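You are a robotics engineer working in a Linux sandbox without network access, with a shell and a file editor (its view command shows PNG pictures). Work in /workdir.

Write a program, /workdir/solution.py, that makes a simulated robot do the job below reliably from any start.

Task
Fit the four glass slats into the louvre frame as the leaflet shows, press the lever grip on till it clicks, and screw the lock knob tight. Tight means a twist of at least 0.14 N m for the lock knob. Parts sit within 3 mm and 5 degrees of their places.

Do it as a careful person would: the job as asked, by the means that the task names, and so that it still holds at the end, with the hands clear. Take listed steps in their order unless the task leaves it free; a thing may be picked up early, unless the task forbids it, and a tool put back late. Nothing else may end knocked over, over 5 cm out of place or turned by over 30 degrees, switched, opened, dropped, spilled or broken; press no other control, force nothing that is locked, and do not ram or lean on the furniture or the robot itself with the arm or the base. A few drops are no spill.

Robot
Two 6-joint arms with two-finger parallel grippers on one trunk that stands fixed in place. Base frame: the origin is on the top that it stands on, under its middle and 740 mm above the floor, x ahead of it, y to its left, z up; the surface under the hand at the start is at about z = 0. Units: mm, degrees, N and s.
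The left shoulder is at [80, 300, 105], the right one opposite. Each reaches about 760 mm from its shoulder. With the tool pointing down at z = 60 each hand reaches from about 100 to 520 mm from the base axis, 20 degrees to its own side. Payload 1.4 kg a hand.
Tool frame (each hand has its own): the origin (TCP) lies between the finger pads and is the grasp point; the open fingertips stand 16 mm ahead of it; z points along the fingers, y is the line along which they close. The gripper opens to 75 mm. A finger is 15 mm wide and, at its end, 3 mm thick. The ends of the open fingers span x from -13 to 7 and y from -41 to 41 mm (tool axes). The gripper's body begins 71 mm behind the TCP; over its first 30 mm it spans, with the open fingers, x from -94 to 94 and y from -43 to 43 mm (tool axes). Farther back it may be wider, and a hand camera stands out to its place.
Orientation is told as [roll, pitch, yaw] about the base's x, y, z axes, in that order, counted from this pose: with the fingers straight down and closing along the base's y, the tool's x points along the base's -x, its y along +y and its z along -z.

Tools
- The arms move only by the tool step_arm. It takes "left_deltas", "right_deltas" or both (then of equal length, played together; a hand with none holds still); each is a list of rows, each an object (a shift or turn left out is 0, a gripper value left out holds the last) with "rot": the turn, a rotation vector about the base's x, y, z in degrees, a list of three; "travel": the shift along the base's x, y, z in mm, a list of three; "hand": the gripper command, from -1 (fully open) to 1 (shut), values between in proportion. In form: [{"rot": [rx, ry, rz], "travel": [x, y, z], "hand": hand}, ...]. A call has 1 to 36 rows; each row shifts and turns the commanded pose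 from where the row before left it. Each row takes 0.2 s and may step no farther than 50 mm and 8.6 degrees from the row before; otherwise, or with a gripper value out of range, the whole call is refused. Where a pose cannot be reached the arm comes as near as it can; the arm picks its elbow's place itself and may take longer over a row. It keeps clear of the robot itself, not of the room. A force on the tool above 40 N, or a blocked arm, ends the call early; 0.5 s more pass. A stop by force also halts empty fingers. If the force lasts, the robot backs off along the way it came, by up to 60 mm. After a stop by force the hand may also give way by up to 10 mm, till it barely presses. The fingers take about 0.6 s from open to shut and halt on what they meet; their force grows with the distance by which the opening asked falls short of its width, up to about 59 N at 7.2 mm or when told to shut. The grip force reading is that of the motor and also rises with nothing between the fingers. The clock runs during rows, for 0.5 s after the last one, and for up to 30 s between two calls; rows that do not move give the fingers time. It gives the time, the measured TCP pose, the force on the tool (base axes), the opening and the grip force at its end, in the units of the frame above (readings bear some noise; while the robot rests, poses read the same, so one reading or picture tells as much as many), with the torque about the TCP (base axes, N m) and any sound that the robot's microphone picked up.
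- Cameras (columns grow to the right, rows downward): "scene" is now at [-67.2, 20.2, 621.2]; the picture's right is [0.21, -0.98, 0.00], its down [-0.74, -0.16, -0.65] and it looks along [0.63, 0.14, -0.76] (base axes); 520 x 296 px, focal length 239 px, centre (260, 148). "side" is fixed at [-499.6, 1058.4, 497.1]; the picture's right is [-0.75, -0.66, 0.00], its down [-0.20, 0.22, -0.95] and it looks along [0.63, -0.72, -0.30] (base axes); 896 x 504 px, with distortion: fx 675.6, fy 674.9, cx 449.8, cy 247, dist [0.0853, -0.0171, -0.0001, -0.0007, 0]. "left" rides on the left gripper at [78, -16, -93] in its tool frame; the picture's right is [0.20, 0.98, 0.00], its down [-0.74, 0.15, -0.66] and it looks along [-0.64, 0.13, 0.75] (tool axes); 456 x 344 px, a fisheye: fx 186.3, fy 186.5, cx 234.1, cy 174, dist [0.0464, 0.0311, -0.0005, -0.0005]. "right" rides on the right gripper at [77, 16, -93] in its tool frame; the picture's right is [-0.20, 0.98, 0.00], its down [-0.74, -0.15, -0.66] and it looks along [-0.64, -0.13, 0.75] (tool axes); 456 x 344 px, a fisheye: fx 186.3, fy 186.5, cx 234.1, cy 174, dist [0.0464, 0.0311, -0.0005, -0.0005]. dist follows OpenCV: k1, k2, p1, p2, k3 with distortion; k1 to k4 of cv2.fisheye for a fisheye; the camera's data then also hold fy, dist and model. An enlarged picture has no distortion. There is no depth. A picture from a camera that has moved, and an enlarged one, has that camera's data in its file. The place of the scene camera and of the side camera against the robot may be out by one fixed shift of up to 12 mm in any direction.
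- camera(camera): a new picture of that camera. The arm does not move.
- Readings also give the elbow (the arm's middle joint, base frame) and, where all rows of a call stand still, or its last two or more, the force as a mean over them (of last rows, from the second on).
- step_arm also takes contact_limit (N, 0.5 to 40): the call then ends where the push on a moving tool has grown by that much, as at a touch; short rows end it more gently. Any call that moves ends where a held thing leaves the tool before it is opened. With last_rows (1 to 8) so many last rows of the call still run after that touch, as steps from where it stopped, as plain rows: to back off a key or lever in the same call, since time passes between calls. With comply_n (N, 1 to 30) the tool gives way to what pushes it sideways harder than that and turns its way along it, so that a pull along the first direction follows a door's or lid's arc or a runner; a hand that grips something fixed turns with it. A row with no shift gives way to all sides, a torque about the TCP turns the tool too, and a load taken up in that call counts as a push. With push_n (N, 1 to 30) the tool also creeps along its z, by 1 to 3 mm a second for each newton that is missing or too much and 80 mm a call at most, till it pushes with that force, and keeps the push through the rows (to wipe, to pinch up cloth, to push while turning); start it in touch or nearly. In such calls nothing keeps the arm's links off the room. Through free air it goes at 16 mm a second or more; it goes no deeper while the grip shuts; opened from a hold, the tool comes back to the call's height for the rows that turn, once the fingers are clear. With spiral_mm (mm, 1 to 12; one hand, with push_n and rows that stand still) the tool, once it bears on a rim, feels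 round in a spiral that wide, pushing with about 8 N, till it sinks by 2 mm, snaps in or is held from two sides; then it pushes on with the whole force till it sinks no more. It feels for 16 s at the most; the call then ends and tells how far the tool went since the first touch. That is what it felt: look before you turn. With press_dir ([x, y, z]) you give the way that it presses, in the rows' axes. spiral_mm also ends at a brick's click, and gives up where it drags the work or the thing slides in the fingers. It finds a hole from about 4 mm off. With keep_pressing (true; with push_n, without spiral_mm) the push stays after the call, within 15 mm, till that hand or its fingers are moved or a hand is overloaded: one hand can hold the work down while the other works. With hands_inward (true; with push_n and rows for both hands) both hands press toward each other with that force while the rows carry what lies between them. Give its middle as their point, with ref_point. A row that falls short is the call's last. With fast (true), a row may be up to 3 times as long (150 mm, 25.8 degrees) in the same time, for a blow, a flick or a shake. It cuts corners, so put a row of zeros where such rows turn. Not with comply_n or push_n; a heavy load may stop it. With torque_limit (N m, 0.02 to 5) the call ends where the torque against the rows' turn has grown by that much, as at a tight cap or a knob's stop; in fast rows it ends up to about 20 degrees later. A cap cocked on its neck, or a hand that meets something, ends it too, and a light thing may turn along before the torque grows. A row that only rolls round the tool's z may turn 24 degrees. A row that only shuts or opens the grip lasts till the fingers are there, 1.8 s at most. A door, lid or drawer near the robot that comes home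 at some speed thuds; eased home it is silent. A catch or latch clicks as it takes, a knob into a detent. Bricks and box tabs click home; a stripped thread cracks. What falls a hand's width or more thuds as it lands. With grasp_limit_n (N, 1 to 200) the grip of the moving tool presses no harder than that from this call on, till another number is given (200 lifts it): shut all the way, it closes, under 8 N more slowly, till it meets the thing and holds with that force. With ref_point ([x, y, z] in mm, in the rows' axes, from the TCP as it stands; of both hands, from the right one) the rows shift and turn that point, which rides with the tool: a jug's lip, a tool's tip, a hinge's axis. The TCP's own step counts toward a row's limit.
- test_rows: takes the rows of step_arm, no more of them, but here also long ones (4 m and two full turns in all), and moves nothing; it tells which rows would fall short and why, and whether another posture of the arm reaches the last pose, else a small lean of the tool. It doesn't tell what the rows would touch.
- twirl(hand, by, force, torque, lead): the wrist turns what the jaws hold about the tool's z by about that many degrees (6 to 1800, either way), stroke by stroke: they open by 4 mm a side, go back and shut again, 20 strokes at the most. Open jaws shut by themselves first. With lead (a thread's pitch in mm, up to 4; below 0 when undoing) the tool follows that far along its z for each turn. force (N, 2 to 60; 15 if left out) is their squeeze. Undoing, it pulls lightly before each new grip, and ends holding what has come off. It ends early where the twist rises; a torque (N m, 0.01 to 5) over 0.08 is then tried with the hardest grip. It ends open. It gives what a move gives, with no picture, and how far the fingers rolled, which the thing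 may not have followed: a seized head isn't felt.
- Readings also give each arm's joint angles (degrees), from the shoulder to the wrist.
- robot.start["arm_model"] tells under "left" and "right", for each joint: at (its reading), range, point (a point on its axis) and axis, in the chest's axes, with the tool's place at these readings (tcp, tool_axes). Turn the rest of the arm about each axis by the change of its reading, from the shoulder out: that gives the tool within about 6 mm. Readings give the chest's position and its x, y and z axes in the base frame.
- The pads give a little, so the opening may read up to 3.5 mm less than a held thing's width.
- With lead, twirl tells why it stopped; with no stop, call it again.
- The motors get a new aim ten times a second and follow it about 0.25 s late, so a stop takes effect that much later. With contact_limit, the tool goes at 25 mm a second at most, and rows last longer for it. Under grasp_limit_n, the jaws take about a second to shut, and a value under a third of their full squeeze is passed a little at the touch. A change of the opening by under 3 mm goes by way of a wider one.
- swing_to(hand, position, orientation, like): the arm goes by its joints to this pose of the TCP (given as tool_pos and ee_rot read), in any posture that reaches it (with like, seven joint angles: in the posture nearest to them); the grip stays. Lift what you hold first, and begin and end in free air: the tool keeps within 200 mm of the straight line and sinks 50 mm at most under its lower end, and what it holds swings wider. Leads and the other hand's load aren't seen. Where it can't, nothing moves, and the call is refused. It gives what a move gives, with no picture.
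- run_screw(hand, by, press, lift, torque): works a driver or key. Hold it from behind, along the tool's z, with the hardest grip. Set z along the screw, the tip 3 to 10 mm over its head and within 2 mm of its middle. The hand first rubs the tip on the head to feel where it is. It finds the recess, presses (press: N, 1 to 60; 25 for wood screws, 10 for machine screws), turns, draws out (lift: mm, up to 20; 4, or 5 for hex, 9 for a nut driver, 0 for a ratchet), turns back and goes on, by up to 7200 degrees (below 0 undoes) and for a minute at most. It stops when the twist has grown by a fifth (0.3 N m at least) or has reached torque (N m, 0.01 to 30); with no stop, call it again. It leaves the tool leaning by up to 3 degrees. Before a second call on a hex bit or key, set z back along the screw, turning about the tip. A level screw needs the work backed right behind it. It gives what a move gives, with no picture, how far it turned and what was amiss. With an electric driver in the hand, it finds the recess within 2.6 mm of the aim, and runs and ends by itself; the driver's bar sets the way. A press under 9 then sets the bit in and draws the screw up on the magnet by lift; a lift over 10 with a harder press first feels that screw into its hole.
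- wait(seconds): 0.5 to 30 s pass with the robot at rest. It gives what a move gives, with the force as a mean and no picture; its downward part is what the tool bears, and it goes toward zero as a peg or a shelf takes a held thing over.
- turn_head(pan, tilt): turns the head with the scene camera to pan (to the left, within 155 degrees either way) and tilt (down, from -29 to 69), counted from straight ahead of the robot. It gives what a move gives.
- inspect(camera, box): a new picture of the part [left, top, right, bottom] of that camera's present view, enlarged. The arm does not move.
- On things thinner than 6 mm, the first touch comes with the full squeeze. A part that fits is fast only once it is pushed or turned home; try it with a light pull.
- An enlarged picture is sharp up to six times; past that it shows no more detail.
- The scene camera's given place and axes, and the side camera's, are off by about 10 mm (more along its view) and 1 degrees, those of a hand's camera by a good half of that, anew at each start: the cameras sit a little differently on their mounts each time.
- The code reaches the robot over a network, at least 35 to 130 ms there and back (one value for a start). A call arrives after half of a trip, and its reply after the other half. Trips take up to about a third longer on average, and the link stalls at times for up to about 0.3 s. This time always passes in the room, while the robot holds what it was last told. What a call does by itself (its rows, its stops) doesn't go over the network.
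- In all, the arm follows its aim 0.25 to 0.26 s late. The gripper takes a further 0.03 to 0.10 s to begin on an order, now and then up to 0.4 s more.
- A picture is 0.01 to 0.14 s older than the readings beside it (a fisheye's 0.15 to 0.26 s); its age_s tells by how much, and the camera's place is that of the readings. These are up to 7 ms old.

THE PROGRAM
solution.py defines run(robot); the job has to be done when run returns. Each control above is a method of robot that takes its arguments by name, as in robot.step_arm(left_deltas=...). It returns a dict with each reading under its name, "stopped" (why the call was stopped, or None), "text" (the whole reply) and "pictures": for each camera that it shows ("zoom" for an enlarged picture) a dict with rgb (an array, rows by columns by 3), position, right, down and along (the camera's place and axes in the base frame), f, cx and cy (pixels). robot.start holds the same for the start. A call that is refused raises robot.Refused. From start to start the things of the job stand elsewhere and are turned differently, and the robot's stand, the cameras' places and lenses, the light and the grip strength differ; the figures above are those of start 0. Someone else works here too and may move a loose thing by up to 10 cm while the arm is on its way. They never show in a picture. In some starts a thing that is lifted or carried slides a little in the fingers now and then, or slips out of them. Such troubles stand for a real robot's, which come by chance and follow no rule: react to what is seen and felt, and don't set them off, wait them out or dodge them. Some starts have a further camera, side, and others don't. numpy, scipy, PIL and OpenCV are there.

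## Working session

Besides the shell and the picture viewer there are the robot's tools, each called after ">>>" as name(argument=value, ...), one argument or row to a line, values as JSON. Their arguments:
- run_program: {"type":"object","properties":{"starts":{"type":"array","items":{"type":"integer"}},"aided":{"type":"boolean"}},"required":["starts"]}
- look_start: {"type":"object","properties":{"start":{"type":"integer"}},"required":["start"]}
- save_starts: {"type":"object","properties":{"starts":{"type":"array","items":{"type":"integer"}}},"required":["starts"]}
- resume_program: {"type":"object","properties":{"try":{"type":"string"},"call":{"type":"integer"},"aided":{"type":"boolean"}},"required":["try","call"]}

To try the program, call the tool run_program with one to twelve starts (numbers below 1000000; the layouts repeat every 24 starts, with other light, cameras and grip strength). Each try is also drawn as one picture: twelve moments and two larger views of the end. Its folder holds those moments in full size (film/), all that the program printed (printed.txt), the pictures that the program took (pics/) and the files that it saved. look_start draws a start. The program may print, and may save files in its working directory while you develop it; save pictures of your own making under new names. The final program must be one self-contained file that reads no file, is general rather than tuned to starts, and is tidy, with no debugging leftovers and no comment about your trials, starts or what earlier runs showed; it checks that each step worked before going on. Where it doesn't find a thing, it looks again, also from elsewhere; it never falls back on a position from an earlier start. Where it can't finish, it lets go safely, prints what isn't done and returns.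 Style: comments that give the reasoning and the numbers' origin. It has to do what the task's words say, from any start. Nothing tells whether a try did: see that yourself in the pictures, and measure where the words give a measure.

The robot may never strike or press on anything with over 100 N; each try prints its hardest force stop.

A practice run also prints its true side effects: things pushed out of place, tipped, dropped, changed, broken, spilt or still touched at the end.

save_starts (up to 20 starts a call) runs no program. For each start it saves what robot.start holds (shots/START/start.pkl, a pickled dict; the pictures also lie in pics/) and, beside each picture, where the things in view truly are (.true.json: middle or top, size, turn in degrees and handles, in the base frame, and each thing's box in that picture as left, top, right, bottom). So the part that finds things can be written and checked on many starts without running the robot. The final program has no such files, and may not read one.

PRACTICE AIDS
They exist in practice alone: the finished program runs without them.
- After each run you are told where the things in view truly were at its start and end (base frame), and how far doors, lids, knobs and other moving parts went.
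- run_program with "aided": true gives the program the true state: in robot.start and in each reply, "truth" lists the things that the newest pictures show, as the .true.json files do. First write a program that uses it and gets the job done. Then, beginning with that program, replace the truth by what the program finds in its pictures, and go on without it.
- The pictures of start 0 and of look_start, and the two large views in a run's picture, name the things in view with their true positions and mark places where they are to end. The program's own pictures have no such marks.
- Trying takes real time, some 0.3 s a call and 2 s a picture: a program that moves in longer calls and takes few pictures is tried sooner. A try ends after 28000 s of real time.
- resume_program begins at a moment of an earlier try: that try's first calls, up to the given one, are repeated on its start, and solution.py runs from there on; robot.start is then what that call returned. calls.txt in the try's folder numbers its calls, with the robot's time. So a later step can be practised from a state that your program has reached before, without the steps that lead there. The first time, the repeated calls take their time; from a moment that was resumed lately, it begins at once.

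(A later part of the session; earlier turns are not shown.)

```bash
cd /workdir && cat src/50_arm.py src/60_bench.py
```

```text
# A joint sticks until its command is 0.5 to 1 degree away. A command that trembles by these
# amounts, row by row, just breaks the friction: the tool then shakes by about 1 mm, but follows
# to 0.5 mm. Shoulder and elbow go opposite ways so that their shaking partly cancels.
TREMBLE = np.array([0.95, 1.9, -1.7, 1.45, 1.35, 1.35])
SHOULDER_TREMBLE = 1.4  # more by this times the sine of its angle, since its friction grows with the load
PACE = np.array([2.2, 2.2, 2.5, 3.5, 3.5, 4.5])  # degrees a row in free air: about 80 mm/s at the tool
STIFFNESS = np.radians([80, 80, 80, 10, 10, 10])  # N m a degree, from the torque read against a joint's lag
REACH_MARGIN = np.array([6, 6, 16, 5, 12, 6])  # degrees kept from the joints' ends in planning


def ease(count):
    return (1 - np.cos(np.pi * np.arange(1, count + 1) / count)) / 2


class Arm:
    """One arm with its camera. It takes and tells true poses in frame axes.

    How its readings err is learnt from every picture of the frame, with a Kalman filter. The
    errors are: a nudge of the frame's place, an offset of each joint and a nudge of the tool.
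    """

    def __init__(self, robot, side):
        self.robot, self.side = robot, side
        self.chain = Chain(robot.start["arm_model"][side], robot.start["chest position"])
        self.base = np.eye(4)  # the base in frame axes, once the frame is found
        self.errors = np.zeros(18)
        self.doubt = np.diag(np.r_[10, 10, 2, 0.1, 0.1, 1.5, [1.5] * 6, [1.0] * 3, [0.4] * 3] ** 2)
        self.calibrated = False
        self.heard = ""  # the sounds since this was last cleared
        self.read(robot.start)
        self.lens = View(robot.start["pictures"][side])
        self.mount = inv(self.told) @ self.lens.told  # the camera in tool axes
        self.aim = self.told  # the commanded pose, on which the next row builds
        self.wanted = self.q  # the joint angles that are meant by it
        self.lead = np.zeros(6)  # what is added to them against the sag that isn't foreseen
        self.hold()

    def hold(self, body=(), held=np.eye(4), weight=0.0):
        """Note what the fingers have: its solids, its pose in tool axes and its weight."""
        self.body, self.held, self.weight = body, held, weight

    # -- where it is

    def read(self, reply):
        self.told = pose(Rotation.from_euler("xyz", reply[self.side + "_ee_rot"], degrees=True).as_matrix() @ DOWN,
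                         reply[self.side + "_tool_pos"])
        self.q = np.array(reply[self.side + "_joint angles"])[Chain.USED]
        # Joint angles are told to 0.1 degree, the tool's place to 0.1 mm: together they are finer.
        T, slopes = self.chain.forward(self.q)
        miss = np.r_[self.told[:3, 3] - T[:3, 3], rotvec(self.told[:3, :3] @ T[:3, :3].T)]
        self.q = self.q + np.linalg.solve(slopes.T @ slopes + 4 * np.eye(6), slopes.T @ miss)
        self.width, self.force, self.moment = (reply[self.side + key] for key in ("_width", "_ft_force", "_moment"))
        self.heard += str(reply.get("heard") or "")
        self.reply = reply

    def tool_at(self, q, errors=None):
        errors = self.errors if errors is None else errors
        reached = nudge(np.eye(4), errors[:6]) @ self.base @ self.chain.forward(q + errors[6:12])[0]
        return nudge(reached, errors[12:])

    def joints_for(self, poses):
        base, tool = nudge(np.eye(4), self.errors[:6]) @ self.base, nudge(np.eye(4), self.errors[12:])
        return self.chain.inverse(inv(base) @ np.array(poses) @ inv(tool)) - self.errors[6:12]

    def spare(self, poses):
        """Degrees by which the poses keep within the planning range of the joints."""
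        return self.chain.margin(self.joints_for(poses), REACH_MARGIN)

    def facing(self, point):
        """The first joint's angle at which the arm points there."""
        x, y, _ = apply(inv(self.base), point) - self.chain.points[0]
        return np.clip(np.degrees(np.arctan2(y, x)), -110, 110) * self.chain.axes[0, 2]

    @property
    def tool(self):
        return self.tool_at(self.q)

    @property
    def goal(self):
        return self.tool_at(self.wanted)

    def hand(self):
        """The solids of the hand that its own camera may see."""
        return moved(fingers(self.width) + knuckles(self.width) + [PALM], self.tool)

    def hull(self, width):
        """Points on the hand and its camera, in tool axes."""
        y = np.sign(self.mount[1, 3]) * 16
        camera = block("finger", (66, 100), (y - 16, y + 16), (-120, -82))
        bracket = block("finger", (8, 66), (y - 16, y + 16), (-110, -78))
        return wireframe(fingers(width) + knuckles(width) + [PALM, WRIST, camera, bracket], 16)

    # -- seeing

    def picture(self, box=None):
        if box is None:
            view = View(self.robot.camera(camera=self.side)["pictures"][self.side])
        else:
            view = View(self.robot.inspect(camera=self.side, box=[int(v) for v in box])["pictures"]["zoom"])
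        view.at = self.tool @ self.mount
        return view

    def close_up(self, point, radius):
        """An enlarged picture of a ball of that radius, at 0.4 mm a pixel: as fine as the shapes are known."""
        seen = apply(inv(self.tool @ self.mount), point)
        half = round(np.clip(self.lens.f[0] * radius / norm(seen), 16, 120))
        middle = np.clip(self.lens.project(seen).round(), half + 1, self.lens.size - half - 1)
        return self.picture([*(middle - half), *(middle + half)]).shrink(int(2 * radius / 0.4))

    def find_mount(self):
        """Measure where the camera sits, from the fingers' outline at two openings."""
        shots = []
        for width in (75, 8):
            self.open(width)
            shots.append((self.picture([134, 90, 334, 270]), self.width))
        for depth in (0, 9, -9):  # the mount errs most along the view
            mount, doubt, support = nudge(self.mount, np.r_[0, 0, depth, 0, 0, 0]), spread((4, 4, 7), 0.35), []
            for view, width in shots:
                view.at = mount
                mount, fit = locate(view, fingers(width), doubt, knuckles(width) + [PALM])
                doubt = fit.doubt + spread(0.15, 0.02)
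                support.append(fit.support)
            log("mount", self.side, step_between(self.mount, mount), support)  # DBG
            if min(support) > 0.6:
                self.mount = mount
                return
        raise Trouble(f"the {self.side} camera does not show its fingers clearly")

    def look(self, landmarks, others):
        """Take a picture and learn from the landmarks in it where the tool is. None if they aren't recognised."""
        view = self.picture()

        def camera(errors):
            return self.tool_at(self.q, errors) @ self.mount

        # Between looks the gears' play (0.1 degree) is taken up anew, and the frame may shift.
        self.doubt = self.doubt + np.diag(np.r_[0.3, 0.3, 0.1, 0, 0, 0.05, [0.12] * 6, [0] * 6] ** 2)
        slopes = np.stack([step_between(view.at, camera(self.errors + step)) / 0.01
                           for step in 0.01 * np.eye(18)], 1)
        prior, expected = slopes @ self.doubt @ slopes.T, view.at
        for wider in (1, 3):
            view.at = expected
            seen, fit = locate(view, landmarks, prior * wider ** 2, others, self.hand())
            log("look", self.side, step_between(expected, seen), fit.support, fit.count, np.sqrt(np.diag(fit.doubt)))  # DBG
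            if fit.support > 0.64 and fit.count > 40:
                break
        else:
            return None
        gain = self.doubt @ slopes.T @ np.linalg.inv(prior)
        for _ in range(3):
            self.errors = self.errors + gain @ step_between(camera(self.errors), seen)
        self.doubt = wider ** 2 * (self.doubt - gain @ prior @ gain.T) + gain @ fit.doubt @ gain.T
        view.at = camera(self.errors)
        return view

    # -- moving

    def send(self, rows, **options):
        try:
            self.read(self.robot.step_arm(**{self.side + "_deltas": rows}, **options))
            reason = self.reply["stopped"]
        except self.robot.Refused as refusal:
            reason = f"refused: {refusal}"
        if reason:
            self.take_over()
            raise Trouble(f"the {self.side} arm {reason}")

    def take_over(self):
        """After a stop the command is not known exactly; a swing to where the tool stands sets it anew."""
        self.aim, self.wanted = self.told, self.q
        position, orientation, like = (list(self.reply[self.side + key])
                                       for key in ("_tool_pos", "_ee_rot", "_joint angles"))
        with contextlib.suppress(self.robot.Refused):
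            self.read(self.robot.swing_to(hand=self.side, position=position, orientation=orientation, like=like))

    def sag(self, path):
        """By how much the joints give way to the load, and to about 0.7 N at the wrist that the motors overlook."""
        T, slopes = self.chain.forward(path)
        lever = T[:, :3, :3] @ (0.7 * np.array([-44, 0, -170]) + self.weight * self.held[:3, 3])
        torques = np.einsum("nk,nkj->nj", np.cross(lever, -Z), slopes[:, 3:])
        return (torques - (0.7 + self.weight) * np.degrees(slopes[:, 2])) / 1000 / STIFFNESS

    def play(self, path, tremble=False):
        """Go through joint angles, one to a row."""
        commands = path + self.lead - self.sag(path)
        size = TREMBLE + np.outer(np.sin(np.radians(commands[:, 1])), np.eye(6)[1] * SHOULDER_TREMBLE)
        shake = tremble * size * (-1) ** np.arange(len(path))[::-1, None]
        # The last row stands still, so that the next picture, which is 0.25 s old, shows the arm at rest.
        commands = np.vstack([commands + shake] + [commands[-1]] * (1 + tremble))
        aims = self.chain.forward(np.clip(commands, self.chain.low + 0.5, self.chain.high - 0.5))[0]
        rows = []
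        for aim in aims:
            travel, spin = aim[:3, 3] - self.aim[:3, 3], rotvec(aim[:3, :3] @ self.aim[:3, :3].T)
            parts = int(max(norm(travel) / 49, norm(spin) / 8.5)) + 1
            rows += [{"travel": (travel / parts).tolist(), "rot": (spin / parts).tolist()}] * parts
            self.aim = aim
        self.wanted = path[-1]
        for start in range(0, len(rows), 36):
            self.send(rows[start:start + 36])

    def line_to(self, goal, pace, gently=True):
        start = self.goal
        travel, spin = goal[:3, 3] - start[:3, 3], rotvec(goal[:3, :3] @ start[:3, :3].T)
        count = int(max(norm(travel), 4 * norm(spin)) / pace) + 1
        parts = ease(count) if gently else np.arange(1, count + 1) / count
        path = self.joints_for([pose(rot(spin * t) @ start[:3, :3], start[:3, 3] + travel * t) for t in parts])
        if self.chain.margin(path[-1]) < 0 or np.isnan(path).any():
            raise Trouble(f"the {self.side} arm does not reach {goal[:3, 3].round()}")
        return path

    def move(self, goal, pace=12):
        """In a straight line, at so many mm a row; it ends up to 8 mm short."""
        self.play(self.line_to(goal, pace))

    def creep(self, goal, pace=2.5, dwell=6):
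        """Slowly and exactly. Gives by how much the tool stays off the goal."""
        path = self.line_to(goal, pace, gently=False)
        self.play(np.vstack([path] + [path[-1]] * dwell), tremble=True)
        log("creep", goal[:3, 3], self.tool[:3, 3] - goal[:3, 3], self.q - self.wanted, self.force)  # DBG
        return self.tool[:3, 3] - goal[:3, 3]

    def settle(self, goal, within=0.8):
        """Creep to a goal in free air, and learn the sag there. Height counts less, as it matters less."""
        for gain in (0.55, 0.4, 0.3, 0.25):
            miss = norm(self.creep(goal, pace=4, dwell=9) * [1, 1, 0.3])
            if miss < within and norm(step_between(goal, self.tool)[3:]) < 0.6 * within:
                return
            if norm(self.force + Z * self.weight) > 8:  # in free air it reads 5 N at most
                return
            # Each try also errs at random by 1 mm of reach. With the elbow nearly straight
            # that is several degrees, which must not be taken for sag.
            calm = min((self.q[2] - self.chain.low[2]) / 70, 1) ** 2
            self.lead = np.clip(self.lead + gain * (self.wanted - self.q) * [1, calm, calm, calm, 1, 1], -2, 2)
        if miss > 7:
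            raise Trouble(f"the {self.side} hand stays {miss:.0f} mm off its goal")

    def bear(self, force=(0, 0, 0), torque=(0, 0, 0)):
        """Bear on what the tool touches, by commanding each soft joint just far enough past where it stands."""
        load = np.r_[np.degrees(force) / 1000, torque] @ self.chain.forward(self.q)[1]
        self.play(np.linspace(self.wanted, self.q + load / STIFFNESS, 5)[[1, 2, 3, 4, 4, 4, 4]], tremble=True)
        log("bear", force, torque, self.tool[:3, 3], self.q[5], self.force, self.moment)  # DBG

    def route(self, end, points, obstacles):
        """A path through joint space that keeps the points (tool axes) clear; None if there is none.

        Shoulder or elbow may be raised after the start and before the end.
        """
        lifts = [np.zeros(6)] + [-size * np.eye(6)[joint] for size in (5, 10, 16, 24, 36) for joint in (1, 2)]
        ends = np.array([self.wanted, end])
        needed = clearance(points, self.tool_at(ends), obstacles) - 2
        for first, second in sorted(itertools.product(lifts, lifts), key=lambda pair: -np.sum(pair)):
            corners = np.array([ends[0], ends[0] + first, end + second, end])
            if self.chain.margin(corners).min() < min(3, self.chain.margin(ends).min()):
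                continue
            path = np.vstack([a + np.outer(ease(int((abs(b - a) / PACE).max()) + 1), b - a)
                              for a, b in zip(corners, corners[1:])])
            poses = self.tool_at(path)
            # Near its ends the path may be as close as they are; it has to gain 1 mm in 4 from there.
            away = norm(poses[:, None, :3, 3] - self.tool_at(ends)[:, :3, 3], axis=-1)
            if (clearance(points, poses, obstacles) > np.minimum((needed + away / 4).min(1), 22)).all():
                return path

    def travel(self, goal, obstacles):
        """Go round the obstacles to a pose or to joint angles."""
        end = self.joints_for(goal)[0] if np.ndim(goal) == 2 else goal
        points = np.vstack([self.hull(self.width)] + [wireframe([solid]) for solid in moved(self.body, self.held)])
        path = self.route(end, points, obstacles) if self.chain.margin(end) > 0 else None
        if path is None:
            raise Trouble(f"the {self.side} arm has no clear way")
        self.lead = self.lead / 2  # it was learnt in another posture
        self.play(path)

    def rise(self, mm):
        """Straight up, as far as the arm gets."""
        heights = [height for height in np.linspace(0, mm, 9) if self.spare(raised(self.goal, height)) > -3]
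        self.creep(raised(self.goal, max(heights, default=0)), pace=5, dwell=0)

    def open(self, width):
        self.hold()
        self.send([{"hand": 1 - width / 37.5}, {}])

    def shut(self, force=200):
        self.send([{"hand": 1.0}, {}], grasp_limit_n=force)


# ---------------------------------------------------------------- the bench

class Bench:
    """Both arms, and what is known to stand where."""

    def __init__(self, robot):
        self.robot = robot
        self.arms = [Arm(robot, side) for side in ("left", "right")]
        self.racked = {y: shift([0, y, BOARD_TOP + SLAT_HALF[2]]) for y in RACK}
        self.fitted = {}  # slot or part: its solids in the frame
        self.loose = {}  # part: the pose at which it was last seen
        self.source = None  # the pose from which the thing in the hand was taken
        self.busy = None  # the arm that is out of its parking place

    def things(self, but=None):
        """Everything but the frame itself and one part or slat (named by the y of its groove or slot)."""
        solids = [SLAT[0].moved(T) for y, T in self.racked.items() if y != but]
        solids += [solid for name, body in self.fitted.items() if name != but for solid in body]
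        solids += [solid for part, T in self.loose.items() if part != but for solid in moved(part.body, T)]
        return FITTINGS + [TABLE] + solids

    def obstacles(self, but=None):
        shoulders = [lathe("vague", [(55, 0), (55, 160)], apply(arm.base, arm.chain.points[0]), 8) for arm in self.arms]
        return FRAME + [GROUND, LEAFLET] + shoulders + self.things(but)

    def scenery(self, arm, but=None):
        return FRAME + self.things(but) + arm.hand()

    @staticmethod
    def parking(arm):
        """Folded, 200 mm over the table and turned away to its own side."""
        return np.array([-60.0, -20, 102, 78, 90, 0])

    def begin(self):
        for arm in self.arms:
            # A hand may start low among the parts. Straight up it gets only with some lean.
            wrist = apply(arm.goal, [-44, 0, 0]) - arm.chain.points[0]
            outward = turn(20 * unit(np.cross(wrist, Z)), arm.goal[:3, 3])
            arm.move(shift(Z * max(195 - arm.goal[2, 3], 0)) @ outward @ arm.goal)
            arm.travel(self.parking(arm), [GROUND.moved(shift(Z * 140))])
        base = self.find_frame()
        for arm in self.arms:
            arm.base = base

    def find_frame(self):
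        """The base in frame axes, to about 20 mm, from the head camera."""
        body = FRAME + [SLAT[0].moved(T) for T in self.racked.values()]
        for pan, tilt in ((12, 52), (-15, 52), (40, 52), (0, 40), (-40, 52)):
            self.robot.turn_head(pan=pan, tilt=tilt)
            view = View(self.robot.camera(camera="scene")["pictures"]["scene"])
            view.at = view.told
            for guess in frame_guesses(view):
                for prior in (spread(14, (1, 1, 4)), spread(5, 1)):
                    fit = Fit([view], body, guess, prior, moved(FITTINGS + [TABLE], guess), 3)
                    guess = fit.T
                log("frame", guess[:3, 3], fit.support)  # DBG
                if fit.support > 0.7 and fit.count > 100:
                    return inv(pose(rot(Z * rotvec(guess[:3, :3])[2]), guess[:3, 3] * [1, 1, 0]))
        raise Trouble("the louvre frame is not in sight")

    def park(self):
        if self.busy:
            self.busy.travel(self.parking(self.busy), self.obstacles())
            self.busy = None

    def ready(self, arm):
        if self.busy is not arm:
            self.park()
            self.busy = arm
        if not arm.calibrated:
            self.calibrate(arm)

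    def calibrate(self, arm):
        """Measure the camera's mount, then the joints' offsets from several views of the frame."""
        arm.find_mount()
        heading, seen = arm.facing([0, -50, 0]), 0
        for swing, shoulder, bend, tilt, roll in ((0, -10, 75, 90, 0), (-10, 5, 70, 105, 25), (10, -15, 80, 78, -20),
                                                  (-15, 0, 60, 90, 0), (15, 10, 70, 90, 15), (0, -20, 60, 90, -30)):
            arm.travel(np.array([heading + swing, shoulder, 82 - shoulder, bend, tilt, roll]), self.obstacles())
            seen += arm.look(FRAME, self.things()) is not None
            if seen == 3:
                arm.calibrated = True
                return
        raise Trouble(f"the {arm.side} camera does not recognise the frame")

    def look(self, arm):
        """A picture that tells the arm anew where it is. Slats that are in make up for what they hide."""
        slats = [solid for slot in SLOTS for solid in self.fitted.get(slot, [])]
        others = self.things() + moved(arm.body, arm.tool @ arm.held)
        return (arm.look(FRAME + slats, [solid for solid in others if solid not in slats])
                or arm.look(FRAME, others) or arm.picture())
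```

```bash
cd /workdir && cat src/70_slats.py src/80_finding.py
```

```text
# ---------------------------------------------------------------- slats

SLAT_OPENING = 28  # leaves 11 mm to the slat and 13 mm to its neighbours in the rack
LOWER_CORNERS = np.array([[-1, 0, -1], [1, 0, -1]]) * SLAT_HALF
ENTRY = CHANNEL_TOP - CHANNEL_FLOOR  # how far a slat goes down in its channels
BITE = 18  # the TCP goes this far under the slat's top edge
OVER_EDGE = BITE + 16 + 12  # this far over its grasp, the fingertips clear the slat by 12 mm


def seat_of(slot):
    return shift([0, slot, CHANNEL_FLOOR + SLAT_HALF[2]])


def plan_slat(bench, name, places):
    """The arm and the grasp (the tool in the slat's axes) that serve all these places of a slat.

    The grasp lies just so far off the middle that the camera sees the slat's near end. More lean
    brings the wrist nearer, and is used to keep the elbow bent: a stretched arm is less exact.
    """
    plans = []
    for arm in bench.arms:
        choices = np.array(list(itertools.product(range(-60, -19, 10), range(15, 66, 5), (0, 180))))
        grasps = np.array([turn(Z * yaw) @ tool_pose([x, 0, SLAT_HALF[2] - BITE], lean) for x, lean, yaw in choices])
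        q = np.array([arm.joints_for(place @ grasps) for place in places])
        stretch = np.maximum(60 - (q[..., 2].min(0) - arm.chain.low[2]), 0)
        x, lean, _ = choices.T
        costs = abs(x + 16 + 0.5 * lean) + 0.7 * abs(lean - 25) + 0.04 * stretch ** 2
        usable = arm.chain.margin(q, REACH_MARGIN).min(0) > 0
        plans += [(cost, arm, grasp) for cost, grasp in zip(costs[usable], grasps[usable])]
    for _, arm, grasp in sorted(plans, key=lambda plan: plan[0]):
        hull, poses = arm.hull(SLAT_OPENING), np.array(places) @ grasp
        if min(*clearance(hull, grasp, SLAT), *clearance(hull, poses, bench.obstacles(name))) > 3.5:
            log("plan", arm.side, grasp[0, 3], angle(grasp[:3, 2], -Z), arm.joints_for(np.array(places) @ grasp)[:, 2])  # DBG
            return arm, grasp
    raise Trouble("no arm reaches both the slat and its channels")


def share_of_glass(view, T, others):
    """How much of what would be seen of a slat at T is green."""
    points = apply(T, np.mgrid[-0.9:0.9:13j, 0:1, -0.9:0.9:9j].reshape(3, -1).T * SLAT_HALF)
    eye, pixels = view.at[:3, 3], view.pixels(points)
    free = view.shows(pixels) & (first_hit(others, eye, unit(points - eye))[1] > norm(points - eye, axis=1))
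    columns, rows = pixels[free].round().astype(int).T
    return (tint(view.rgb[rows, columns])[:, 0] < 0.1).sum() / max(free.sum(), 5)


def see_slat(view, others, guess, pivot, tries):
    """The pose of a slat near the guess, or None.

    It is taken to shift and turn with the pose pivot. tries: pairs of a nudge of that to start from and a prior.
    """
    body, best, found = moved(SLAT, inv(pivot) @ guess), 0.55, None
    for step, prior in tries:
        fit = Fit([view], body, nudge(pivot, step), prior, others, 3)
        T = fit.T @ inv(pivot) @ guess
        log("slat", step_between(guess, T), fit.support, fit.count, share_of_glass(view, T, others), T[:3, 3], true_of("glass slat", T[:3, 3]))  # DBG
        if fit.support > best and fit.count > 30 and share_of_glass(view, T, others) > 0.6:
            best, found = fit.support + 0.04, T  # a later, wilder try has to be clearly better
        if best > 0.9:
            break
    return found


def see_standing_slat(bench, arm, place, name):
    """A slat in a groove or in channels. It has 2 mm of play along them, and may lean by 4 degrees."""
    tries = [(np.r_[0, 0, up, lean, 0, 0], spread((2, 0.7, 1.5 + up / 2), (1.5, 0.3 + up / 10, 0.4)))
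             for up, lean in ((0, 0), (0, 3), (0, -3), (10, 0), (30, 0))]
    view = bench.look(arm)
    return see_slat(view, bench.scenery(arm, name), place, raised(place, -SLAT_HALF[2]), tries)


def see_held_slat(bench, arm):
    """Look at the frame and at the slat in the fingers, and note how it is held."""
    if arm.width < 1:
        raise Trouble("the slat has left the fingers")
    view = bench.look(arm)
    # The pads keep it in their plane, but within that it may have slid down and swung.
    down = -arm.tool[2, :3] * [1, 0, 1]
    tries = [(np.zeros(6), spread((2, 0.4, 2), (0.7, 1.5, 0.6)))]
    tries += [(np.r_[down * slide, 0, swing, 0], spread((6, 0.5, 6), (1, 5, 1)))
              for slide, swing in ((0, 0), (8, 0), (-6, 0), (18, 0), (6, 12), (6, -12), (6, 28), (6, -28))]
    slat = see_slat(view, bench.scenery(arm), arm.tool @ arm.held, arm.tool, tries)
    if slat is None:
        raise Trouble("the slat is not seen in the fingers")
    arm.held = inv(arm.tool) @ slat


def grasp_slat(bench, name, places):
    """Take hold of the slat that stands at the first of the places; gives the arm, or None if no slat is there."""
    arm, grasp = plan_slat(bench, name, places)
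    while not arm.calibrated:
        bench.ready(arm)
        arm, grasp = plan_slat(bench, name, places)
    bench.ready(arm)
    arm.open(SLAT_OPENING)
    arm.travel(raised(places[0] @ grasp, OVER_EDGE + 6), bench.obstacles())
    arm.settle(raised(places[0] @ grasp, OVER_EDGE), within=3)
    slat = see_standing_slat(bench, arm, places[0], name)
    if slat is None:
        return None
    slat = raised(shift(apply(slat, -Z * SLAT_HALF[2])), SLAT_HALF[2])  # the closing fingers set it upright
    arm.settle(raised(slat @ grasp, OVER_EDGE), within=3)
    arm.settle(slat @ grasp, within=1.5)
    arm.shut()
    log("width", arm.width, arm.reply[arm.side + "_grip_force"])  # DBG
    if not 1 < arm.width < 8:
        raise Trouble("the fingers have not shut on the slat")
    arm.hold(SLAT, inv(arm.tool) @ slat, SLAT_WEIGHT)
    return arm


def ease_down(arm, force):
    """Bear down, and give way to all other sides, till the tool sinks no more."""
    for _ in range(12):
        before = arm.tool[2, 3]
        arm.bear(force=-Z * force)
        if before - arm.tool[2, 3] < 1.5:
            return


def set_in(bench, arm, place, depth):
    """Carry the slat over channels or a groove of that depth, line it up and lower it to their floor."""
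    arm.travel(raised(place, depth + 20) @ inv(arm.held), bench.obstacles())
    # If it meets the rim although it looks lined up, the look errs: then it is tried a little aside.
    for aside in ((0, 0), (0, 0), (2.5, 0), (-2.5, 0), (0, 1.5), (0, -1.5), (0, 3), (0, -3)):
        target = shift([*aside, 0]) @ place
        for height in (12, 7, 7, 7, 7):
            above = raised(target, depth + height)
            arm.settle(above @ inv(arm.held), within=0.9 if height == 7 else 3)
            see_held_slat(bench, arm)
            off = apply(arm.tool @ arm.held, LOWER_CORNERS) - apply(above, LOWER_CORNERS)
            log("off", *off)  # DBG
            if height == 7 and abs(off[:, :2]).max() < 1.2 and np.ptp(off[:, 2]) < 3:
                break
        for height in [*np.arange(depth - 10, 8, -19), 0]:
            if arm.creep(raised(target, height) @ inv(arm.held), dwell=3)[2] > 6:
                break
        ease_down(arm, 5)
        if (arm.tool @ arm.held)[2, 3] > place[2, 3] + 6:
            see_held_slat(bench, arm)  # it may be down all the same, having slid in the fingers
        if apply(inv(place) @ arm.tool @ arm.held, LOWER_CORNERS)[:, 2].max() + SLAT_HALF[2] < depth / 2:
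            return
        arm.creep(raised(target, depth + 12) @ inv(arm.held), pace=4, dwell=0)
    raise Trouble("the slat does not go in")


def release(arm, width, height):
    """Take the strain out of the arm, open and rise."""
    arm.hold()
    arm.bear()
    arm.open(width)
    arm.rise(height)


def take_slat(bench, slot):
    """Lift the nearest slat out of the rack, with the arm that can take it to that slot."""
    if not bench.racked:
        raise Trouble("no slat is left in the rack")
    groove, seat = max(bench.racked), seat_of(slot)
    bench.source = bench.racked[groove]
    places = [bench.source, raised(bench.source, 46), raised(seat, ENTRY + 20), seat]
    arm = grasp_slat(bench, groove, places) or grasp_slat(bench, groove, places)
    del bench.racked[groove]
    if arm is None:
        raise Trouble("no slat stands in this groove")
    arm.creep(raised(arm.goal, 40), pace=4, dwell=0)
    see_held_slat(bench, arm)


def fit_slat(bench, slot):
    seat = seat_of(slot)
    if slot not in bench.fitted:
        if not (bench.busy and bench.busy.body):
            take_slat(bench, slot)
        set_in(bench, bench.busy, seat, ENTRY)
        bench.fitted[slot] = moved(SLAT, seat)
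        release(bench.busy, SLAT_OPENING, OVER_EDGE + 6)
    for force in (8, 12, 16):
        slat = see_standing_slat(bench, bench.busy, seat, slot)
        if slat is not None and slat[2, 3] - seat[2, 3] < 3:
            return
        arm = grasp_slat(bench, slot, [seat if slat is None else slat, seat])
        if arm is None:
            del bench.fitted[slot]
            raise Trouble("the slat is not seen in its channels")
        ease_down(arm, force)
        release(arm, SLAT_OPENING, OVER_EDGE + 6)
    raise Trouble("the slat sticks in its channels")


# ---------------------------------------------------------------- finding grip and knob

def floor_under(point):
    on_board = BOARD_X[0] < point[0] < BOARD_X[1] and BOARD_Y[0] < point[1] < BOARD_Y[1]
    return BOARD_TOP if on_board else 0.0


def in_own_axes(T, cover):
    """A covariance of steps along and about the frame axes, as one for nudge()."""
    R = np.kron(np.eye(2), T[:3, :3])
    return R.T @ cover @ R


def stands_out(part, view, scenery, step):
    """At every step-th pixel: how much it looks like the part (about 1) and not like wood (0).

    Also gives how far off the wood is there; NaN where something else is in the way.
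    """
    grid = np.mgrid[0:view.size[1]:step, 0:view.size[0]:step][::-1].transpose(1, 2, 0)
    index, distance = first_hit(scenery, view.at[:3, 3], view.rays(grid.reshape(-1, 2)) @ view.at[:3, :3].T)
    material = np.array([solid.material for solid in scenery] + ["room"])[index].reshape(grid.shape[:2])
    colours = np.log(cv2.GaussianBlur(view.rgb, (0, 0), 0.4 * step)[::step, ::step] + 10)
    contrast = np.full_like(colours, np.nan)
    for wood in ("board", "table"):
        there = (material == wood) & view.shows(grid)
        if there.any():
            contrast[there] = colours[there] - np.median(colours[there], 0)
    r, g, b = np.moveaxis(contrast, -1, 0)
    # The grip is darker and greyer than wood, whose shadows are darker but redder.
    # Brass has far less blue than wood, or else it glares.
    likeness = (b - 2 * r) / 1.2 if part is GRIP else (g - b + np.maximum(g, 0)) / 0.6
    return np.clip(likeness, 0, 1.1), distance.reshape(grid.shape[:2]) + 0 * r


def spots_like(part, view, scenery):
    """Points where the wide picture shows a patch of about the part's colour and size, the likeliest first."""
    likeness, distance = stands_out(part, view, scenery, 2)
    count, labels, _, middles = cv2.connectedComponentsWithStats((likeness > 0.65).astype(np.uint8))
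    spots = []
    for label in range(1, count):
        patch = labels == label
        far = np.median(distance[patch])
        size = patch.sum() * (2 * far / view.f[0]) ** 2 / (4 * part.radius * part.half)
        if 0.12 < size < 5:
            ray = view.at[:3, :3] @ view.rays(2 * middles[label])
            point = view.at[:3, 3] + ray * (far + 12 / ray[2])  # its middle is about 12 mm over the wood
            spots.append((likeness[patch].mean() - 0.15 * abs(np.log(size)), point))
    return [point for _, point in sorted(spots, key=lambda spot: -spot[0])[:3]]


def resting_guesses(part, view, scenery, near):
    """Poses at rest whose shadow picture covers the part's patch in a close-up, the best first."""
    step = 2
    likeness = np.nan_to_num(stands_out(part, view, scenery, step)[0] - 0.58).astype(np.float32)
    eye, guesses = view.at[:3, 3], []
    for tilt, floor in itertools.product(part.tilts, (0.0, BOARD_TOP)):
        for heading in range(0, 360, 10) if tilt % 180 else (0,):
            R = rot(Z * heading) @ rot(Y * tilt)
            drop = floor + part.height(R) - eye[2]
            T = pose(R, eye + (near - eye) * drop / (near - eye)[2])
            outlines = [view.pixels(apply(T, corners)) / step for corners in part.corners]
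            corner = np.vstack(outlines).min(0).round() - 1
            size = np.minimum(np.vstack(outlines).max(0) - corner + 3, len(likeness)).astype(int)
            shadow = np.zeros(size[::-1], np.float32)
            for outline in outlines:
                cv2.fillConvexPoly(shadow, cv2.convexHull(((outline - corner) * 16).astype(np.int32)), 1, shift=4)
            _, cover, _, place = cv2.minMaxLoc(cv2.matchTemplate(likeness, shadow, cv2.TM_CCORR))
            ray = view.at[:3, :3] @ view.rays(view.pixels(T[:3, 3]) + step * (place - corner))
            T = pose(R, eye + ray * drop / ray[2])
            if cover > 0.12 * shadow.sum() and floor_under(T[:3, 3]) == floor:
                guesses.append((cover, (tilt, floor), T))
    guesses.sort(key=lambda guess: -guess[0])
    distinct = []
    for cover, kind, T in guesses:
        if cover > 0.7 * guesses[0][0] and all(k != kind or angle(T[:3, 2], U[:3, 2]) > 120 for k, U in distinct):
            distinct.append((kind, T))
    return [T for _, T in distinct]


def see_resting(part, view, scenery, near):
    """The part's pose from a close-up, or None."""
    fits = []
    for guess in resting_guesses(part, view, scenery, near):
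        # Standing it is plumb. Lying it has any heading, and it may lean on the board's edge.
        turns = (0.5, 0.5, 0.1) if abs(guess[2, 2]) > 0.99 else (6, 6, 6) if part is KNOB else (2, 2, 5)
        prior = in_own_axes(guess, spread((1.5, 1.5, 0.4), turns))
        fits.append(Fit([view], part.looks, guess, prior, scenery, 3))
        log("rest", part.name, guess[:3, 3], guess[:3, 2], "->", fits[-1].T[:3, 3], fits[-1].T[:3, 2], fits[-1].support, fits[-1].count)  # DBG
    fits = [fit for fit in fits if fit.support > 0.62 and fit.count > 25]
    if not fits:
        return None
    T = max(fits, key=lambda fit: fit.count * (3 - 2 / fit.support)).T  # a miss weighs as two matches
    tilt = angle(T[:3, 2], Z)
    if not 10 < tilt < 170:
        return pose(rot(Y * 180 * (tilt > 90)), T[:3, 3])
    return pose(rot(Z * np.degrees(np.arctan2(T[1, 2], T[0, 2]))) @ rot(Y * tilt), T[:3, 3])


def look_for(bench, arm, part, view):
    """Update the part's pose: from a close-up where it was last seen, or else where the wide view suggests."""
    scenery = bench.scenery(arm, part)
    last = [bench.loose.pop(part)[:3, 3]] if part in bench.loose else []
    for point in last + spots_like(part, view, scenery):
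        T = see_resting(part, arm.close_up(point, 42), scenery, point)
        if T is not None:
            log("seen", part.name, T[:3, 3], angle(T[:3, 2], Z), true_of(part.name))  # DBG
            bench.loose[part] = T
            return True
    return False


def survey(bench, wanted):
    """Look over the bench till that part is found: first beside the frame, where such parts are laid out."""
    stations = [(-20, 380, -10), (-20, 250, -32), (20, 290, 12), (-120, 450, -25), (0, 100, -15), (-200, 420, -32),
                (0, -80, -15), (-170, 0, -32), (0, -280, -15), (-170, -280, -32), (0, -450, -15)]
    for x, y, shoulder in stations:
        arm = min(bench.arms, key=lambda arm: norm(apply(arm.base, arm.chain.points[0]) - [x, y, 0]))
        bench.ready(arm)
        arm.open(75)
        # The forearm is kept level, so the fingers stay 170 mm or more over the table.
        arm.travel(np.array([arm.facing([x, y, 0]), shoulder, 82 - shoulder, 80, 90, 0]), bench.obstacles())
        view = bench.look(arm)
        for part in (GRIP, KNOB):
            if part not in bench.fitted and part not in bench.loose:
                look_for(bench, arm, part, view)
        # The other part may be in the hand's way, so it is sought too, but only close by.
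        other = KNOB if wanted is GRIP else GRIP
        if wanted in bench.loose and (other in {**bench.loose, **bench.fitted} or (x, y, shoulder) in stations[2:]):
            return
    raise Trouble(f"the {wanted.name} is not in sight")
```

```bash
cd /workdir && cat src/84_fastening.py src/90_run.py src/20_shapes.py; cat dev/harness.py dev/lg dev/sum
```

```text
# ---------------------------------------------------------------- fastening grip and knob

THREAD, PITCH = 6.0, 1.0  # the knob slides down to 6 mm over its seat; from there an M6 thread takes it
# The twist is read with up to 0.23 N m of the wrist's friction in it, so 0.4 makes sure of the 0.14 asked for.
TIGHT = 0.4
SNUG = 0.19  # while the knob runs freely, the twist reads 0.12 N m at most
LIGHT_GRIP = 12  # N; the pads then slip before the thread comes to harm


def put_on(bench, part, depth):
    """Fetch the part and slide it down its post till it is that far over its seat. Gives the arm, still holding it."""
    arm = fetch(bench, part)
    arm.heard = ""
    for _ in range(5):
        seat = line_up(bench, arm, part)
        for height in np.linspace(part.post_length - 4, depth - 1, int(part.post_length / 6)):
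            if arm.creep(raised(seat, height) @ inv(arm.held), dwell=3)[2] > 4.5:
                break
        ease_down(arm, 3)
        see_held_part(bench, arm, part)
        mouth = apply(arm.tool @ arm.held, -Z * part.half) - apply(seat, -Z * part.half)
        log("mouth", mouth)  # DBG
        if mouth[2] < (depth + part.post_length) / 2 + 0.5 and norm(mouth[:2]) < 3:
            bench.fitted[part] = moved(part.body, seat)
            arm.hold()
            return arm
        arm.creep(raised(seat, part.post_length + 8) @ inv(arm.held), pace=4, dwell=0)
    raise Trouble(f"the {part.name} does not slide onto its post")


def see_on_post(bench, arm, part, height):
    """The part's offset from its seat; it is expected about that far over it."""
    bench.look(arm)
    bench.fitted.pop(part, None)
    T = see_near(bench, arm, part, raised(part.seat, height), [spread((0.7, 0.7, 2), 0.7), spread((2, 2, 6), 3)])
    if T is None or norm(T[:2, 3] - part.seat[:2, 3]) > 3:
        raise Trouble(f"the {part.name} is not seen on its post")
    bench.fitted[part] = moved(part.body, T)
    return T[:3, 3] - part.seat[:3, 3]


def grasp_on_post(bench, part, height):
    """Take a fresh hold of a part that is on its post; gives the arm."""
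    for arm, lean in itertools.product(bench.arms, WORKING_LEANS[part]):
        grasp = plan_post(bench, arm, part, lean)
        if grasp is not None:
            bench.ready(arm)
            arm.open(opening_for(part))
            arm.travel(raised(part.seat @ grasp, part.post_length + 14), bench.obstacles())
            arm.settle(arm.goal, within=2)
            arm.settle(shift(see_on_post(bench, arm, part, height)) @ part.seat @ grasp, within=1)
            arm.shut()
            return arm
    raise Trouble(f"no hand gets at the {part.name} on its post")


def fit_grip(bench):
    arm = grasp_on_post(bench, GRIP, 3) if GRIP in bench.fitted else put_on(bench, GRIP, 5)
    for force in (4, 8, 12, 18, 25):
        arm.bear(force=-Z * force)
        clicked = "snap" in arm.heard or "click" in arm.heard
        if clicked and force > 4:
            break
    release(arm, opening_for(GRIP), 30)
    if norm(see_on_post(bench, arm, GRIP, 0)) > (3 if clicked else 1.8):
        raise Trouble("the lever grip is not down on its pin")


def stroke_range(bench, arm):
    """The headings between which the hand can go round the knob: half a turn if there is room."""
    middle = arm.facing(STUD_FOOT) * arm.chain.axes[0, 2] + rotvec(arm.base[:3, :3])[2]
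    yaws = middle + np.arange(-90, 91, 5)
    poses = np.array([round_knob(np.zeros(3), yaw) for yaw in yaws])
    free = (arm.spare(poses) > 0) & (clearance(arm.hull(opening_for(KNOB)), poses, bench.obstacles(KNOB)) > 2)
    runs = [run[free[run]] for run in np.split(np.arange(len(yaws)), np.flatnonzero(~free))]
    longest = max(runs, key=len)
    if len(longest) < 7:
        raise Trouble("the hand has no room to turn the lock knob")
    return yaws[longest[-1]], yaws[longest[0]]


def round_knob(offset, yaw):
    """The tool's pose when it holds the knob at that offset from its seat."""
    return shift(offset) @ KNOB.seat @ tool_pose(Z * GRASP_HEIGHT, 0, yaw) @ inv(PINCH)


def swing(arm, offset, start, end, dwell=0):
    yaws = np.r_[np.linspace(start, end, int(abs(end - start) / 5.7) + 2)[1:], [end] * dwell]
    arm.play(arm.joints_for([round_knob(offset, yaw) for yaw in yaws]), tremble=True)


def stroke(arm, offset, first, last):
    """Turn the knob clockwise with a light grip. Gives the heading reached, and whether the knob resists."""
    arm.shut(LIGHT_GRIP)
    # Near its seat the twist is read every 17 degrees: turned much past the stop, the fingers slip off.
    yaws = np.linspace(first, last, int((first - last) / (17 if offset[2] < 2.6 else 91)) + 2)
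    for start, end in zip(yaws, yaws[1:]):
        swing(arm, offset, start, end)
        log("stroke", end, offset, arm.force, arm.moment, arm.width, arm.q[5] - arm.wanted[5])  # DBG
        if arm.moment[2] > SNUG:
            return end, True
    return last, False


def tighten(arm):
    """Twist ever harder with the full grip; tells whether the knob came to hold the twist."""
    arm.shut()
    held = 0
    for torque in np.linspace(0.5, 1.2, 15):  # about half of it arrives: pads and gears give
        arm.bear(torque=-Z * torque)
        held += arm.moment[2] > TIGHT
        if held == 2 or arm.moment[2] > 1.4 * TIGHT:
            return True
    return False


def fit_knob(bench):
    arm = grasp_on_post(bench, KNOB, THREAD / 2) if KNOB in bench.fitted else put_on(bench, KNOB, THREAD)
    first, last = stroke_range(bench, arm)
    middle, offset = (first + last) / 2, Z * THREAD / 2
    yaw = middle + rotvec(arm.goal[:3, :3] @ round_knob(offset, middle)[:3, :3].T)[2]
    log("strokes", first, last, yaw)  # DBG
    release(arm, opening_for(KNOB), 0)
    snug = False
    for count in range(int(2 * THREAD / PITCH * 360 / (first - last))):
        if count % 3 == 0 or snug:
            offset = see_on_post(bench, arm, KNOB, offset[2])
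        swing(arm, offset, yaw, middle if snug else first, dwell=2)
        if snug:
            arm.settle(round_knob(offset, middle))
            if tighten(arm):
                break
            yaw, snug = middle + rotvec(arm.tool[:3, :3] @ round_knob(offset, middle)[:3, :3].T)[2], False
            arm.bear()
        else:
            offset = offset - Z * min(PITCH * (first - last) / 360, offset[2])
            yaw, snug = stroke(arm, offset, first, last)
        arm.open(opening_for(KNOB))
    else:
        raise Trouble("the lock knob does not come tight")
    release(arm, opening_for(KNOB), 26)
    if norm(see_on_post(bench, arm, KNOB, offset[2])) > 2.8:
        raise Trouble("the lock knob is tight but not down on its seat")


# ---------------------------------------------------------------- the job

def empty_hand(bench, arm):
    """Put what the hand holds back where it was taken from."""
    if arm.body is SLAT:
        set_in(bench, arm, bench.source, RACK_TOP - BOARD_TOP)
        release(arm, SLAT_OPENING, OVER_EDGE + 6)
        bench.racked[bench.source[1, 3]] = bench.source
    else:
        set_down(bench, arm, GRIP if arm.body is GRIP.body else KNOB, bench.source)


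def find_lost(bench, arm, body, last):
    """See whether a thing that left the fingers at the pose last has dropped into a place made for it."""
    if body is SLAT:
        name = min(RACK + SLOTS, key=lambda y: abs(y - last[1, 3]))
        place = seat_of(name) if name in SLOTS else shift([0, name, BOARD_TOP + SLAT_HALF[2]])
        if name not in {**bench.racked, **bench.fitted} and see_standing_slat(bench, arm, place, name) is not None:
            if name in SLOTS:
                bench.fitted[name] = moved(SLAT, place)
            else:
                bench.racked[name] = place
        return
    part = GRIP if body is GRIP.body else KNOB
    if norm(last[:2, 3] - part.seat[:2, 3]) < 15:
        see_on_post(bench, arm, part, 5)
    else:
        look_for(bench, arm, part, bench.look(arm))


def recover(bench):
    """After trouble, get the busy hand empty and clear of the work."""
    arm = bench.busy
    if arm is None:
        return
    if arm.body and arm.width > 1:
        return empty_hand(bench, arm)
    body, last = arm.body, arm.tool @ arm.held
    release(arm, np.clip(arm.width + 12, SLAT_OPENING, opening_for(KNOB)), HOVER)
    if body:
        find_lost(bench, arm, body, last)


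def persist(bench, step, *details):
    """Try a step up to five times; tells whether it worked."""
    for _ in range(5):
        try:
            step(bench, *details)
            return True
        except Trouble as trouble:
            print("Trouble:", trouble)
            log("TROUBLE", trouble)  # DBG
        for _ in range(2):
            try:
                recover(bench)
                break
            except Trouble as trouble:
                print("While recovering:", trouble)
                log("TROUBLE recovering", trouble)  # DBG
    return False


def stand_back(bench):
    """Park with an empty hand. What can't be put back is lowered till something bears it."""
    arm = bench.busy
    with contextlib.suppress(Trouble):
        if arm and arm.body:
            ease_down(arm, 4)
            release(arm, arm.width + 20, HOVER)
    persist(bench, Bench.park)


def run(robot):
    bench = Bench(robot)
    steps = [(f"slat {number}", fit_slat, slot) for number, slot in enumerate(SLOTS, 1)]
    steps += [("the lever grip", fit_grip), ("the lock knob", fit_knob)]
    if persist(bench, Bench.begin):
        while steps and persist(bench, *steps[0][1:]):
            steps.pop(0)
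    stand_back(bench)
    print("Not done: " + ", ".join(step[0] for step in steps) if steps else "The louvre is assembled.")
# ---------------------------------------------------------------- shapes
# The kit's dimensions, measured by triangulation in enlarged pictures (to about 0.3 mm).

BOARD_TOP = 12.0
BOARD_X, BOARD_Y = (-150, 190), (-410, 310)
SLOTS = (133.5, 44.5, -44.5, -133.5)  # y of the channel pairs, in the leaflet's order
RACK = (-250.0, -293.0, -336.0, -379.0)  # y of the grooves in which the slats wait
CHANNEL_TOP, CHANNEL_FLOOR, RACK_TOP = 105.5, 22.0, 34.0
SLAT_HALF = np.array([95.0, 2.5, 50.0])
SLAT_WEIGHT = 2.33  # 95 cm3 of glass at 2.5 g/cm3
PIN_FOOT, PIN_LENGTH = np.array([-101.1, 0.0, 100.0]), 24.0
STUD_FOOT, STUD_LENGTH = np.array([-113.2, -89.0, 85.0]), 12.0


def both_sides(low, high):
    return (low, high), (-high, -low)


def frame_solids():
    solids = [block("board", BOARD_X, BOARD_Y, (0, BOARD_TOP))]
    solids += [block("red", xs, (-195.7, 195.7), (12, 81)) for xs in both_sides(104.3, 121.8)]
    solids += [block("red", (-104.3, 104.3), ys, (12, 81)) for ys in both_sides(180.8, 195.7)]
    solids += [block("metal", xs, (-180.8, 180.8), (42, 79.5)) for xs in both_sides(100, 104.3)]
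    solids += [block("metal", xs, (y - 6.1, y + 6.1), (17.5, CHANNEL_TOP))
               for xs in both_sides(83, 100.5) for y in SLOTS]
    solids += [lathe("metal", [(9, 96), (9, 100)], PIN_FOOT, 24),
               lathe("metal", [(4, 100), (4, 122), (2.9, 124)], PIN_FOOT, 16),
               lathe("metal", [(9, 82), (9, 85)], STUD_FOOT, 24),
               lathe("metal", [(3, 85), (3, 96), (2, 97)], STUD_FOOT, 16)]
    return solids


def board_fittings():
    """Rack, corner blocks, lever stem and a peg: they hide edges, but have too little contrast to be fitted."""
    solids = [block("vague", (-103, 103), (y - 9, y + 9), (12, RACK_TOP)) for y in RACK]
    solids += [block("vague", xs, ys, (12, 25))
               for xs in both_sides(95, 136) for ys in both_sides(168, 210)]
    solids += [block("vague", (-106, -96), (-8, 8), (40, 96)), lathe("vague", [(3, 12), (3, 26)], (40, 265), 8)]
    return solids


FRAME, FITTINGS = frame_solids(), board_fittings()
TABLE = block("table", (-260, 230), (-470, 520), (-10, 0))
# The leaflet leans back behind the board; all along that side is kept clear.
LEAFLET = convex("vague", [(x, y, z) for x, z in ((195, 0), (275, 275), (450, 275), (450, 0)) for y in (-400, 260)])
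GROUND = block("table", (-2000, 2000), (-2000, 2000), (-1000, 0))
SLAT = [block("glass", *np.c_[-SLAT_HALF, SLAT_HALF])]


class Part:
    """A round part that goes on a post. Its origin is its middle, and z points away from its hole's mouth."""

    def __init__(self, name, body, marks, tilts, post_foot, post_length):
        self.name, self.body, self.tilts = name, body, tilts  # tilts: those at which it can rest
        self.looks = body + marks  # marks are thin discs: the faces and holes that show as edges
        self.corners = [np.unique(solid.edges.reshape(-1, 3), axis=0) for solid in body]
        self.radius, _, self.half = np.vstack(self.corners).max(0)
        self.seat, self.post_length = shift(post_foot + Z * self.half), post_length

    def height(self, R):
        """Of its middle over what it rests on."""
        return -(np.vstack(self.corners) @ R[2]).min()


def disc(material, radius, z):
    return lathe(material, [(radius, z - 0.02), (radius, z + 0.02)])


GRIP = Part("lever grip", [lathe("black", [(10, -20), (10, 16), (6, 20)])],
            [disc("hole", 5.3, -20)], (0, 90), PIN_FOOT, PIN_LENGTH)
KNOB = Part("lock knob", [lathe("brass", [(8, -9), (8, -3)]), lathe("brass", [(13.8, -3), (13.8, 9)])],
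            [disc("brass face", 13.8, 9), disc("hole", 3.3, 9.04), disc("hole", 3.9, -9)],
            (0, 46, 65, 90, 180), STUD_FOOT, STUD_LENGTH)

# A finger in sections from its tip back, fitted to its outline at several openings:
# z, rear x, front x, then y (from the pad outward) of the inner face, the outer face at
# the rear and the outer face at the front.
FINGER = [(16.0, -5.2, 5.5, 0.0, 1.6, 2.65),
          (7.8, -13.55, 5.65, 0.0, 2.0, 4.1),
          (-11.6, -27.5, 5.95, 0.0, 2.5, 7.4),
          (-51.8, -68.5, 6.15, 3.9, 6.0, 24.05)]


def finger_solids(side, sections=FINGER):
    rings = [[(rear, side * inner, z), (front, side * inner, z),
              (rear, side * out_rear, z), (front, side * out_front, z)]
             for z, rear, front, inner, out_rear, out_front in sections]
    return [convex("finger", a + b) for a, b in zip(rings, rings[1:])]


FINGERS = {side: finger_solids(side) for side in (-1, 1)}
PALM = block("finger", (-94, 8), (-43, 43), (-101, -62))
WRIST = block("finger", (-76, -12), (-32, 32), (-200, -101))


def fingers(width):
    return [s.moved(shift(Y * side * width / 2)) for side in (-1, 1) for s in FINGERS[side]]


def knuckles(width):
    return [block("finger", (-82, 6.2), ys, (-66, -51.8)) for ys in both_sides(width / 2 + 4, width / 2 + 25)]




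# ======== development harness
import pickle, os, traceback, time as _time
np.set_printoptions(precision=2, suppress=True, linewidth=250)
_S = {'n': 0, 't': 0, 'fit': 0, 'lines': [], 'rec': [], 'truth': {}, 'dir': '.', 'echo': False}
def log(*a):
    s = '%d %.0fs f%d ' % (_S['n'], _S['t'], _S['fit']) + ' '.join('%.2f' % x if isinstance(x, (float, np.floating)) else str(np.array(x)) if isinstance(x, list) else str(x) for x in a)
    _S['lines'].append(s)
    if _S['echo']: print(s)
def true_of(name, near=None):
    t = _S['truth']
    if near is not None:
        L = [np.array(x['centre']) - np.array(t['louvre frame']['centre']) * [1, 1, 0] for x in _S.get('all', []) if x['name'] == name and 'louvre frame' in t]
        return 'ERR %s' % (near - min(L, key=lambda p: norm(p - near))).round(1) if L else ''
    if name not in t or 'louvre frame' not in t: return ''
    return 'TRUE %s tilt %s yaw %s' % (np.array(t[name]['centre']) - np.array(t['louvre frame']['centre']) * [1, 1, 0], t[name].get('tilt'), t[name].get('yaw'))
_fit = Fit.__init__
def _overlay(self, *a, **k):
    _fit(self, *a, **k); _S['fit'] += 1
    if not _S.get('draw'): return
    lo, hi = _S['draw']
    if not lo <= _S['fit'] <= hi: return
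    for n, view in enumerate(self.views):
        sc = 1.5
        im = cv2.resize(np.ascontiguousarray(view.rgb[..., ::-1]).astype(np.uint8), None, fx=sc, fy=sc, interpolation=cv2.INTER_CUBIC)
        o = Outline(view, self.body, self.T, self.others, 5)
        if len(o.points):
            off, lk = o.nearest_edges(2)
            for p, ok in zip(o.pixels, (abs(off) < 1.2) & (lk > .15)):
                cv2.circle(im, tuple(np.round(((p + .5) * sc - .5) * 16).astype(int)), 14, (255, 255, 0) if ok else (255, 0, 255), -1, cv2.LINE_AA, 4)
        cv2.putText(im, 'call %d sup %.2f' % (_S['n'], self.support), (120, 14), 0, .5, (0, 255, 255), 1)
        cv2.imwrite('%s/f%03d%s.png' % (_S['dir'], _S['fit'], 'bcd'[n - 1] if n else ''), im)
Fit.__init__ = _overlay
class _Rec:
    def __init__(s, r):
        s._r = r; s.start = r.start; s.Refused = r.Refused; s._keep('start', {}, r.start)
    def _keep(s, name, k, r):
        d = dict(r)
        d['pictures'] = {c: {**p, 'rgb': cv2.imencode('.png', np.asarray(p['rgb'], np.uint8))[1]} for c, p in (r.get('pictures') or {}).items()}
        _S['rec'].append((name, k, d))
    def __getattr__(s, name):
        def call(**k):
            r = getattr(s._r, name)(**k); _S['n'] += 1; _S['t'] = r.get('time', _S['t'])
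            if not _S['echo']: s._keep(name, k, r)
            _S['all'] = r.get('truth') or []
            for t in r.get('truth') or []: _S['truth'][t['name']] = t
            odd = [l for l in r['text'].split('\n') if not l.startswith(('time', 'left_', 'right_', 'chest', 'head pan', 'left joints', 'right joints'))]
            if odd and name not in ('camera', 'inspect'): log('TEXT', name, ' | '.join(odd))
            return r
        return call
_run = run
def run(robot):
    try:
        _run(_Rec(robot))
    except Exception:
        log(traceback.format_exc()); print('EXC at call', _S['n'], traceback.format_exc()[-250:])
    finally:
        if not _S['echo']:
            open('log.txt', 'w').write('\n'.join(_S['lines']) + '\n'); pickle.dump(_S['rec'], open('rec.pkl', 'wb'))
#!/bin/bash
# lg run_start pattern tail
grep -e "${2:-.}" /workdir/runs/$1/log.txt | grep -v '^ \|^Trace' | sed 's/np.float64//g; s/\[ */[/g; s/ *\]/]/g' | tr -s ' ' | cut -c1-${4:-200} | tail -${3:-1000}
#!/bin/bash
for d in /workdir/runs/$1_*; do echo "== ${d##*_}: $(grep -v '^Trouble\|^While' $d/printed.txt | tail -1 | cut -c1-100)"; grep -h 'TROUBLE\|heard: [^s]\|Error' $d/log.txt | cut -c1-${3:-130} | head -${2:-8}; done
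```

```bash
cd /workdir && ls runs 2>/dev/null | tail -3; ls; dev/lg 023_start67 'plan lever|rest|near|Trouble|trouble|TEXT' 40 260
```

```text
023_start64
023_start67
023_start69
dev
pics
runs
shots
solution.py
src
start0
```

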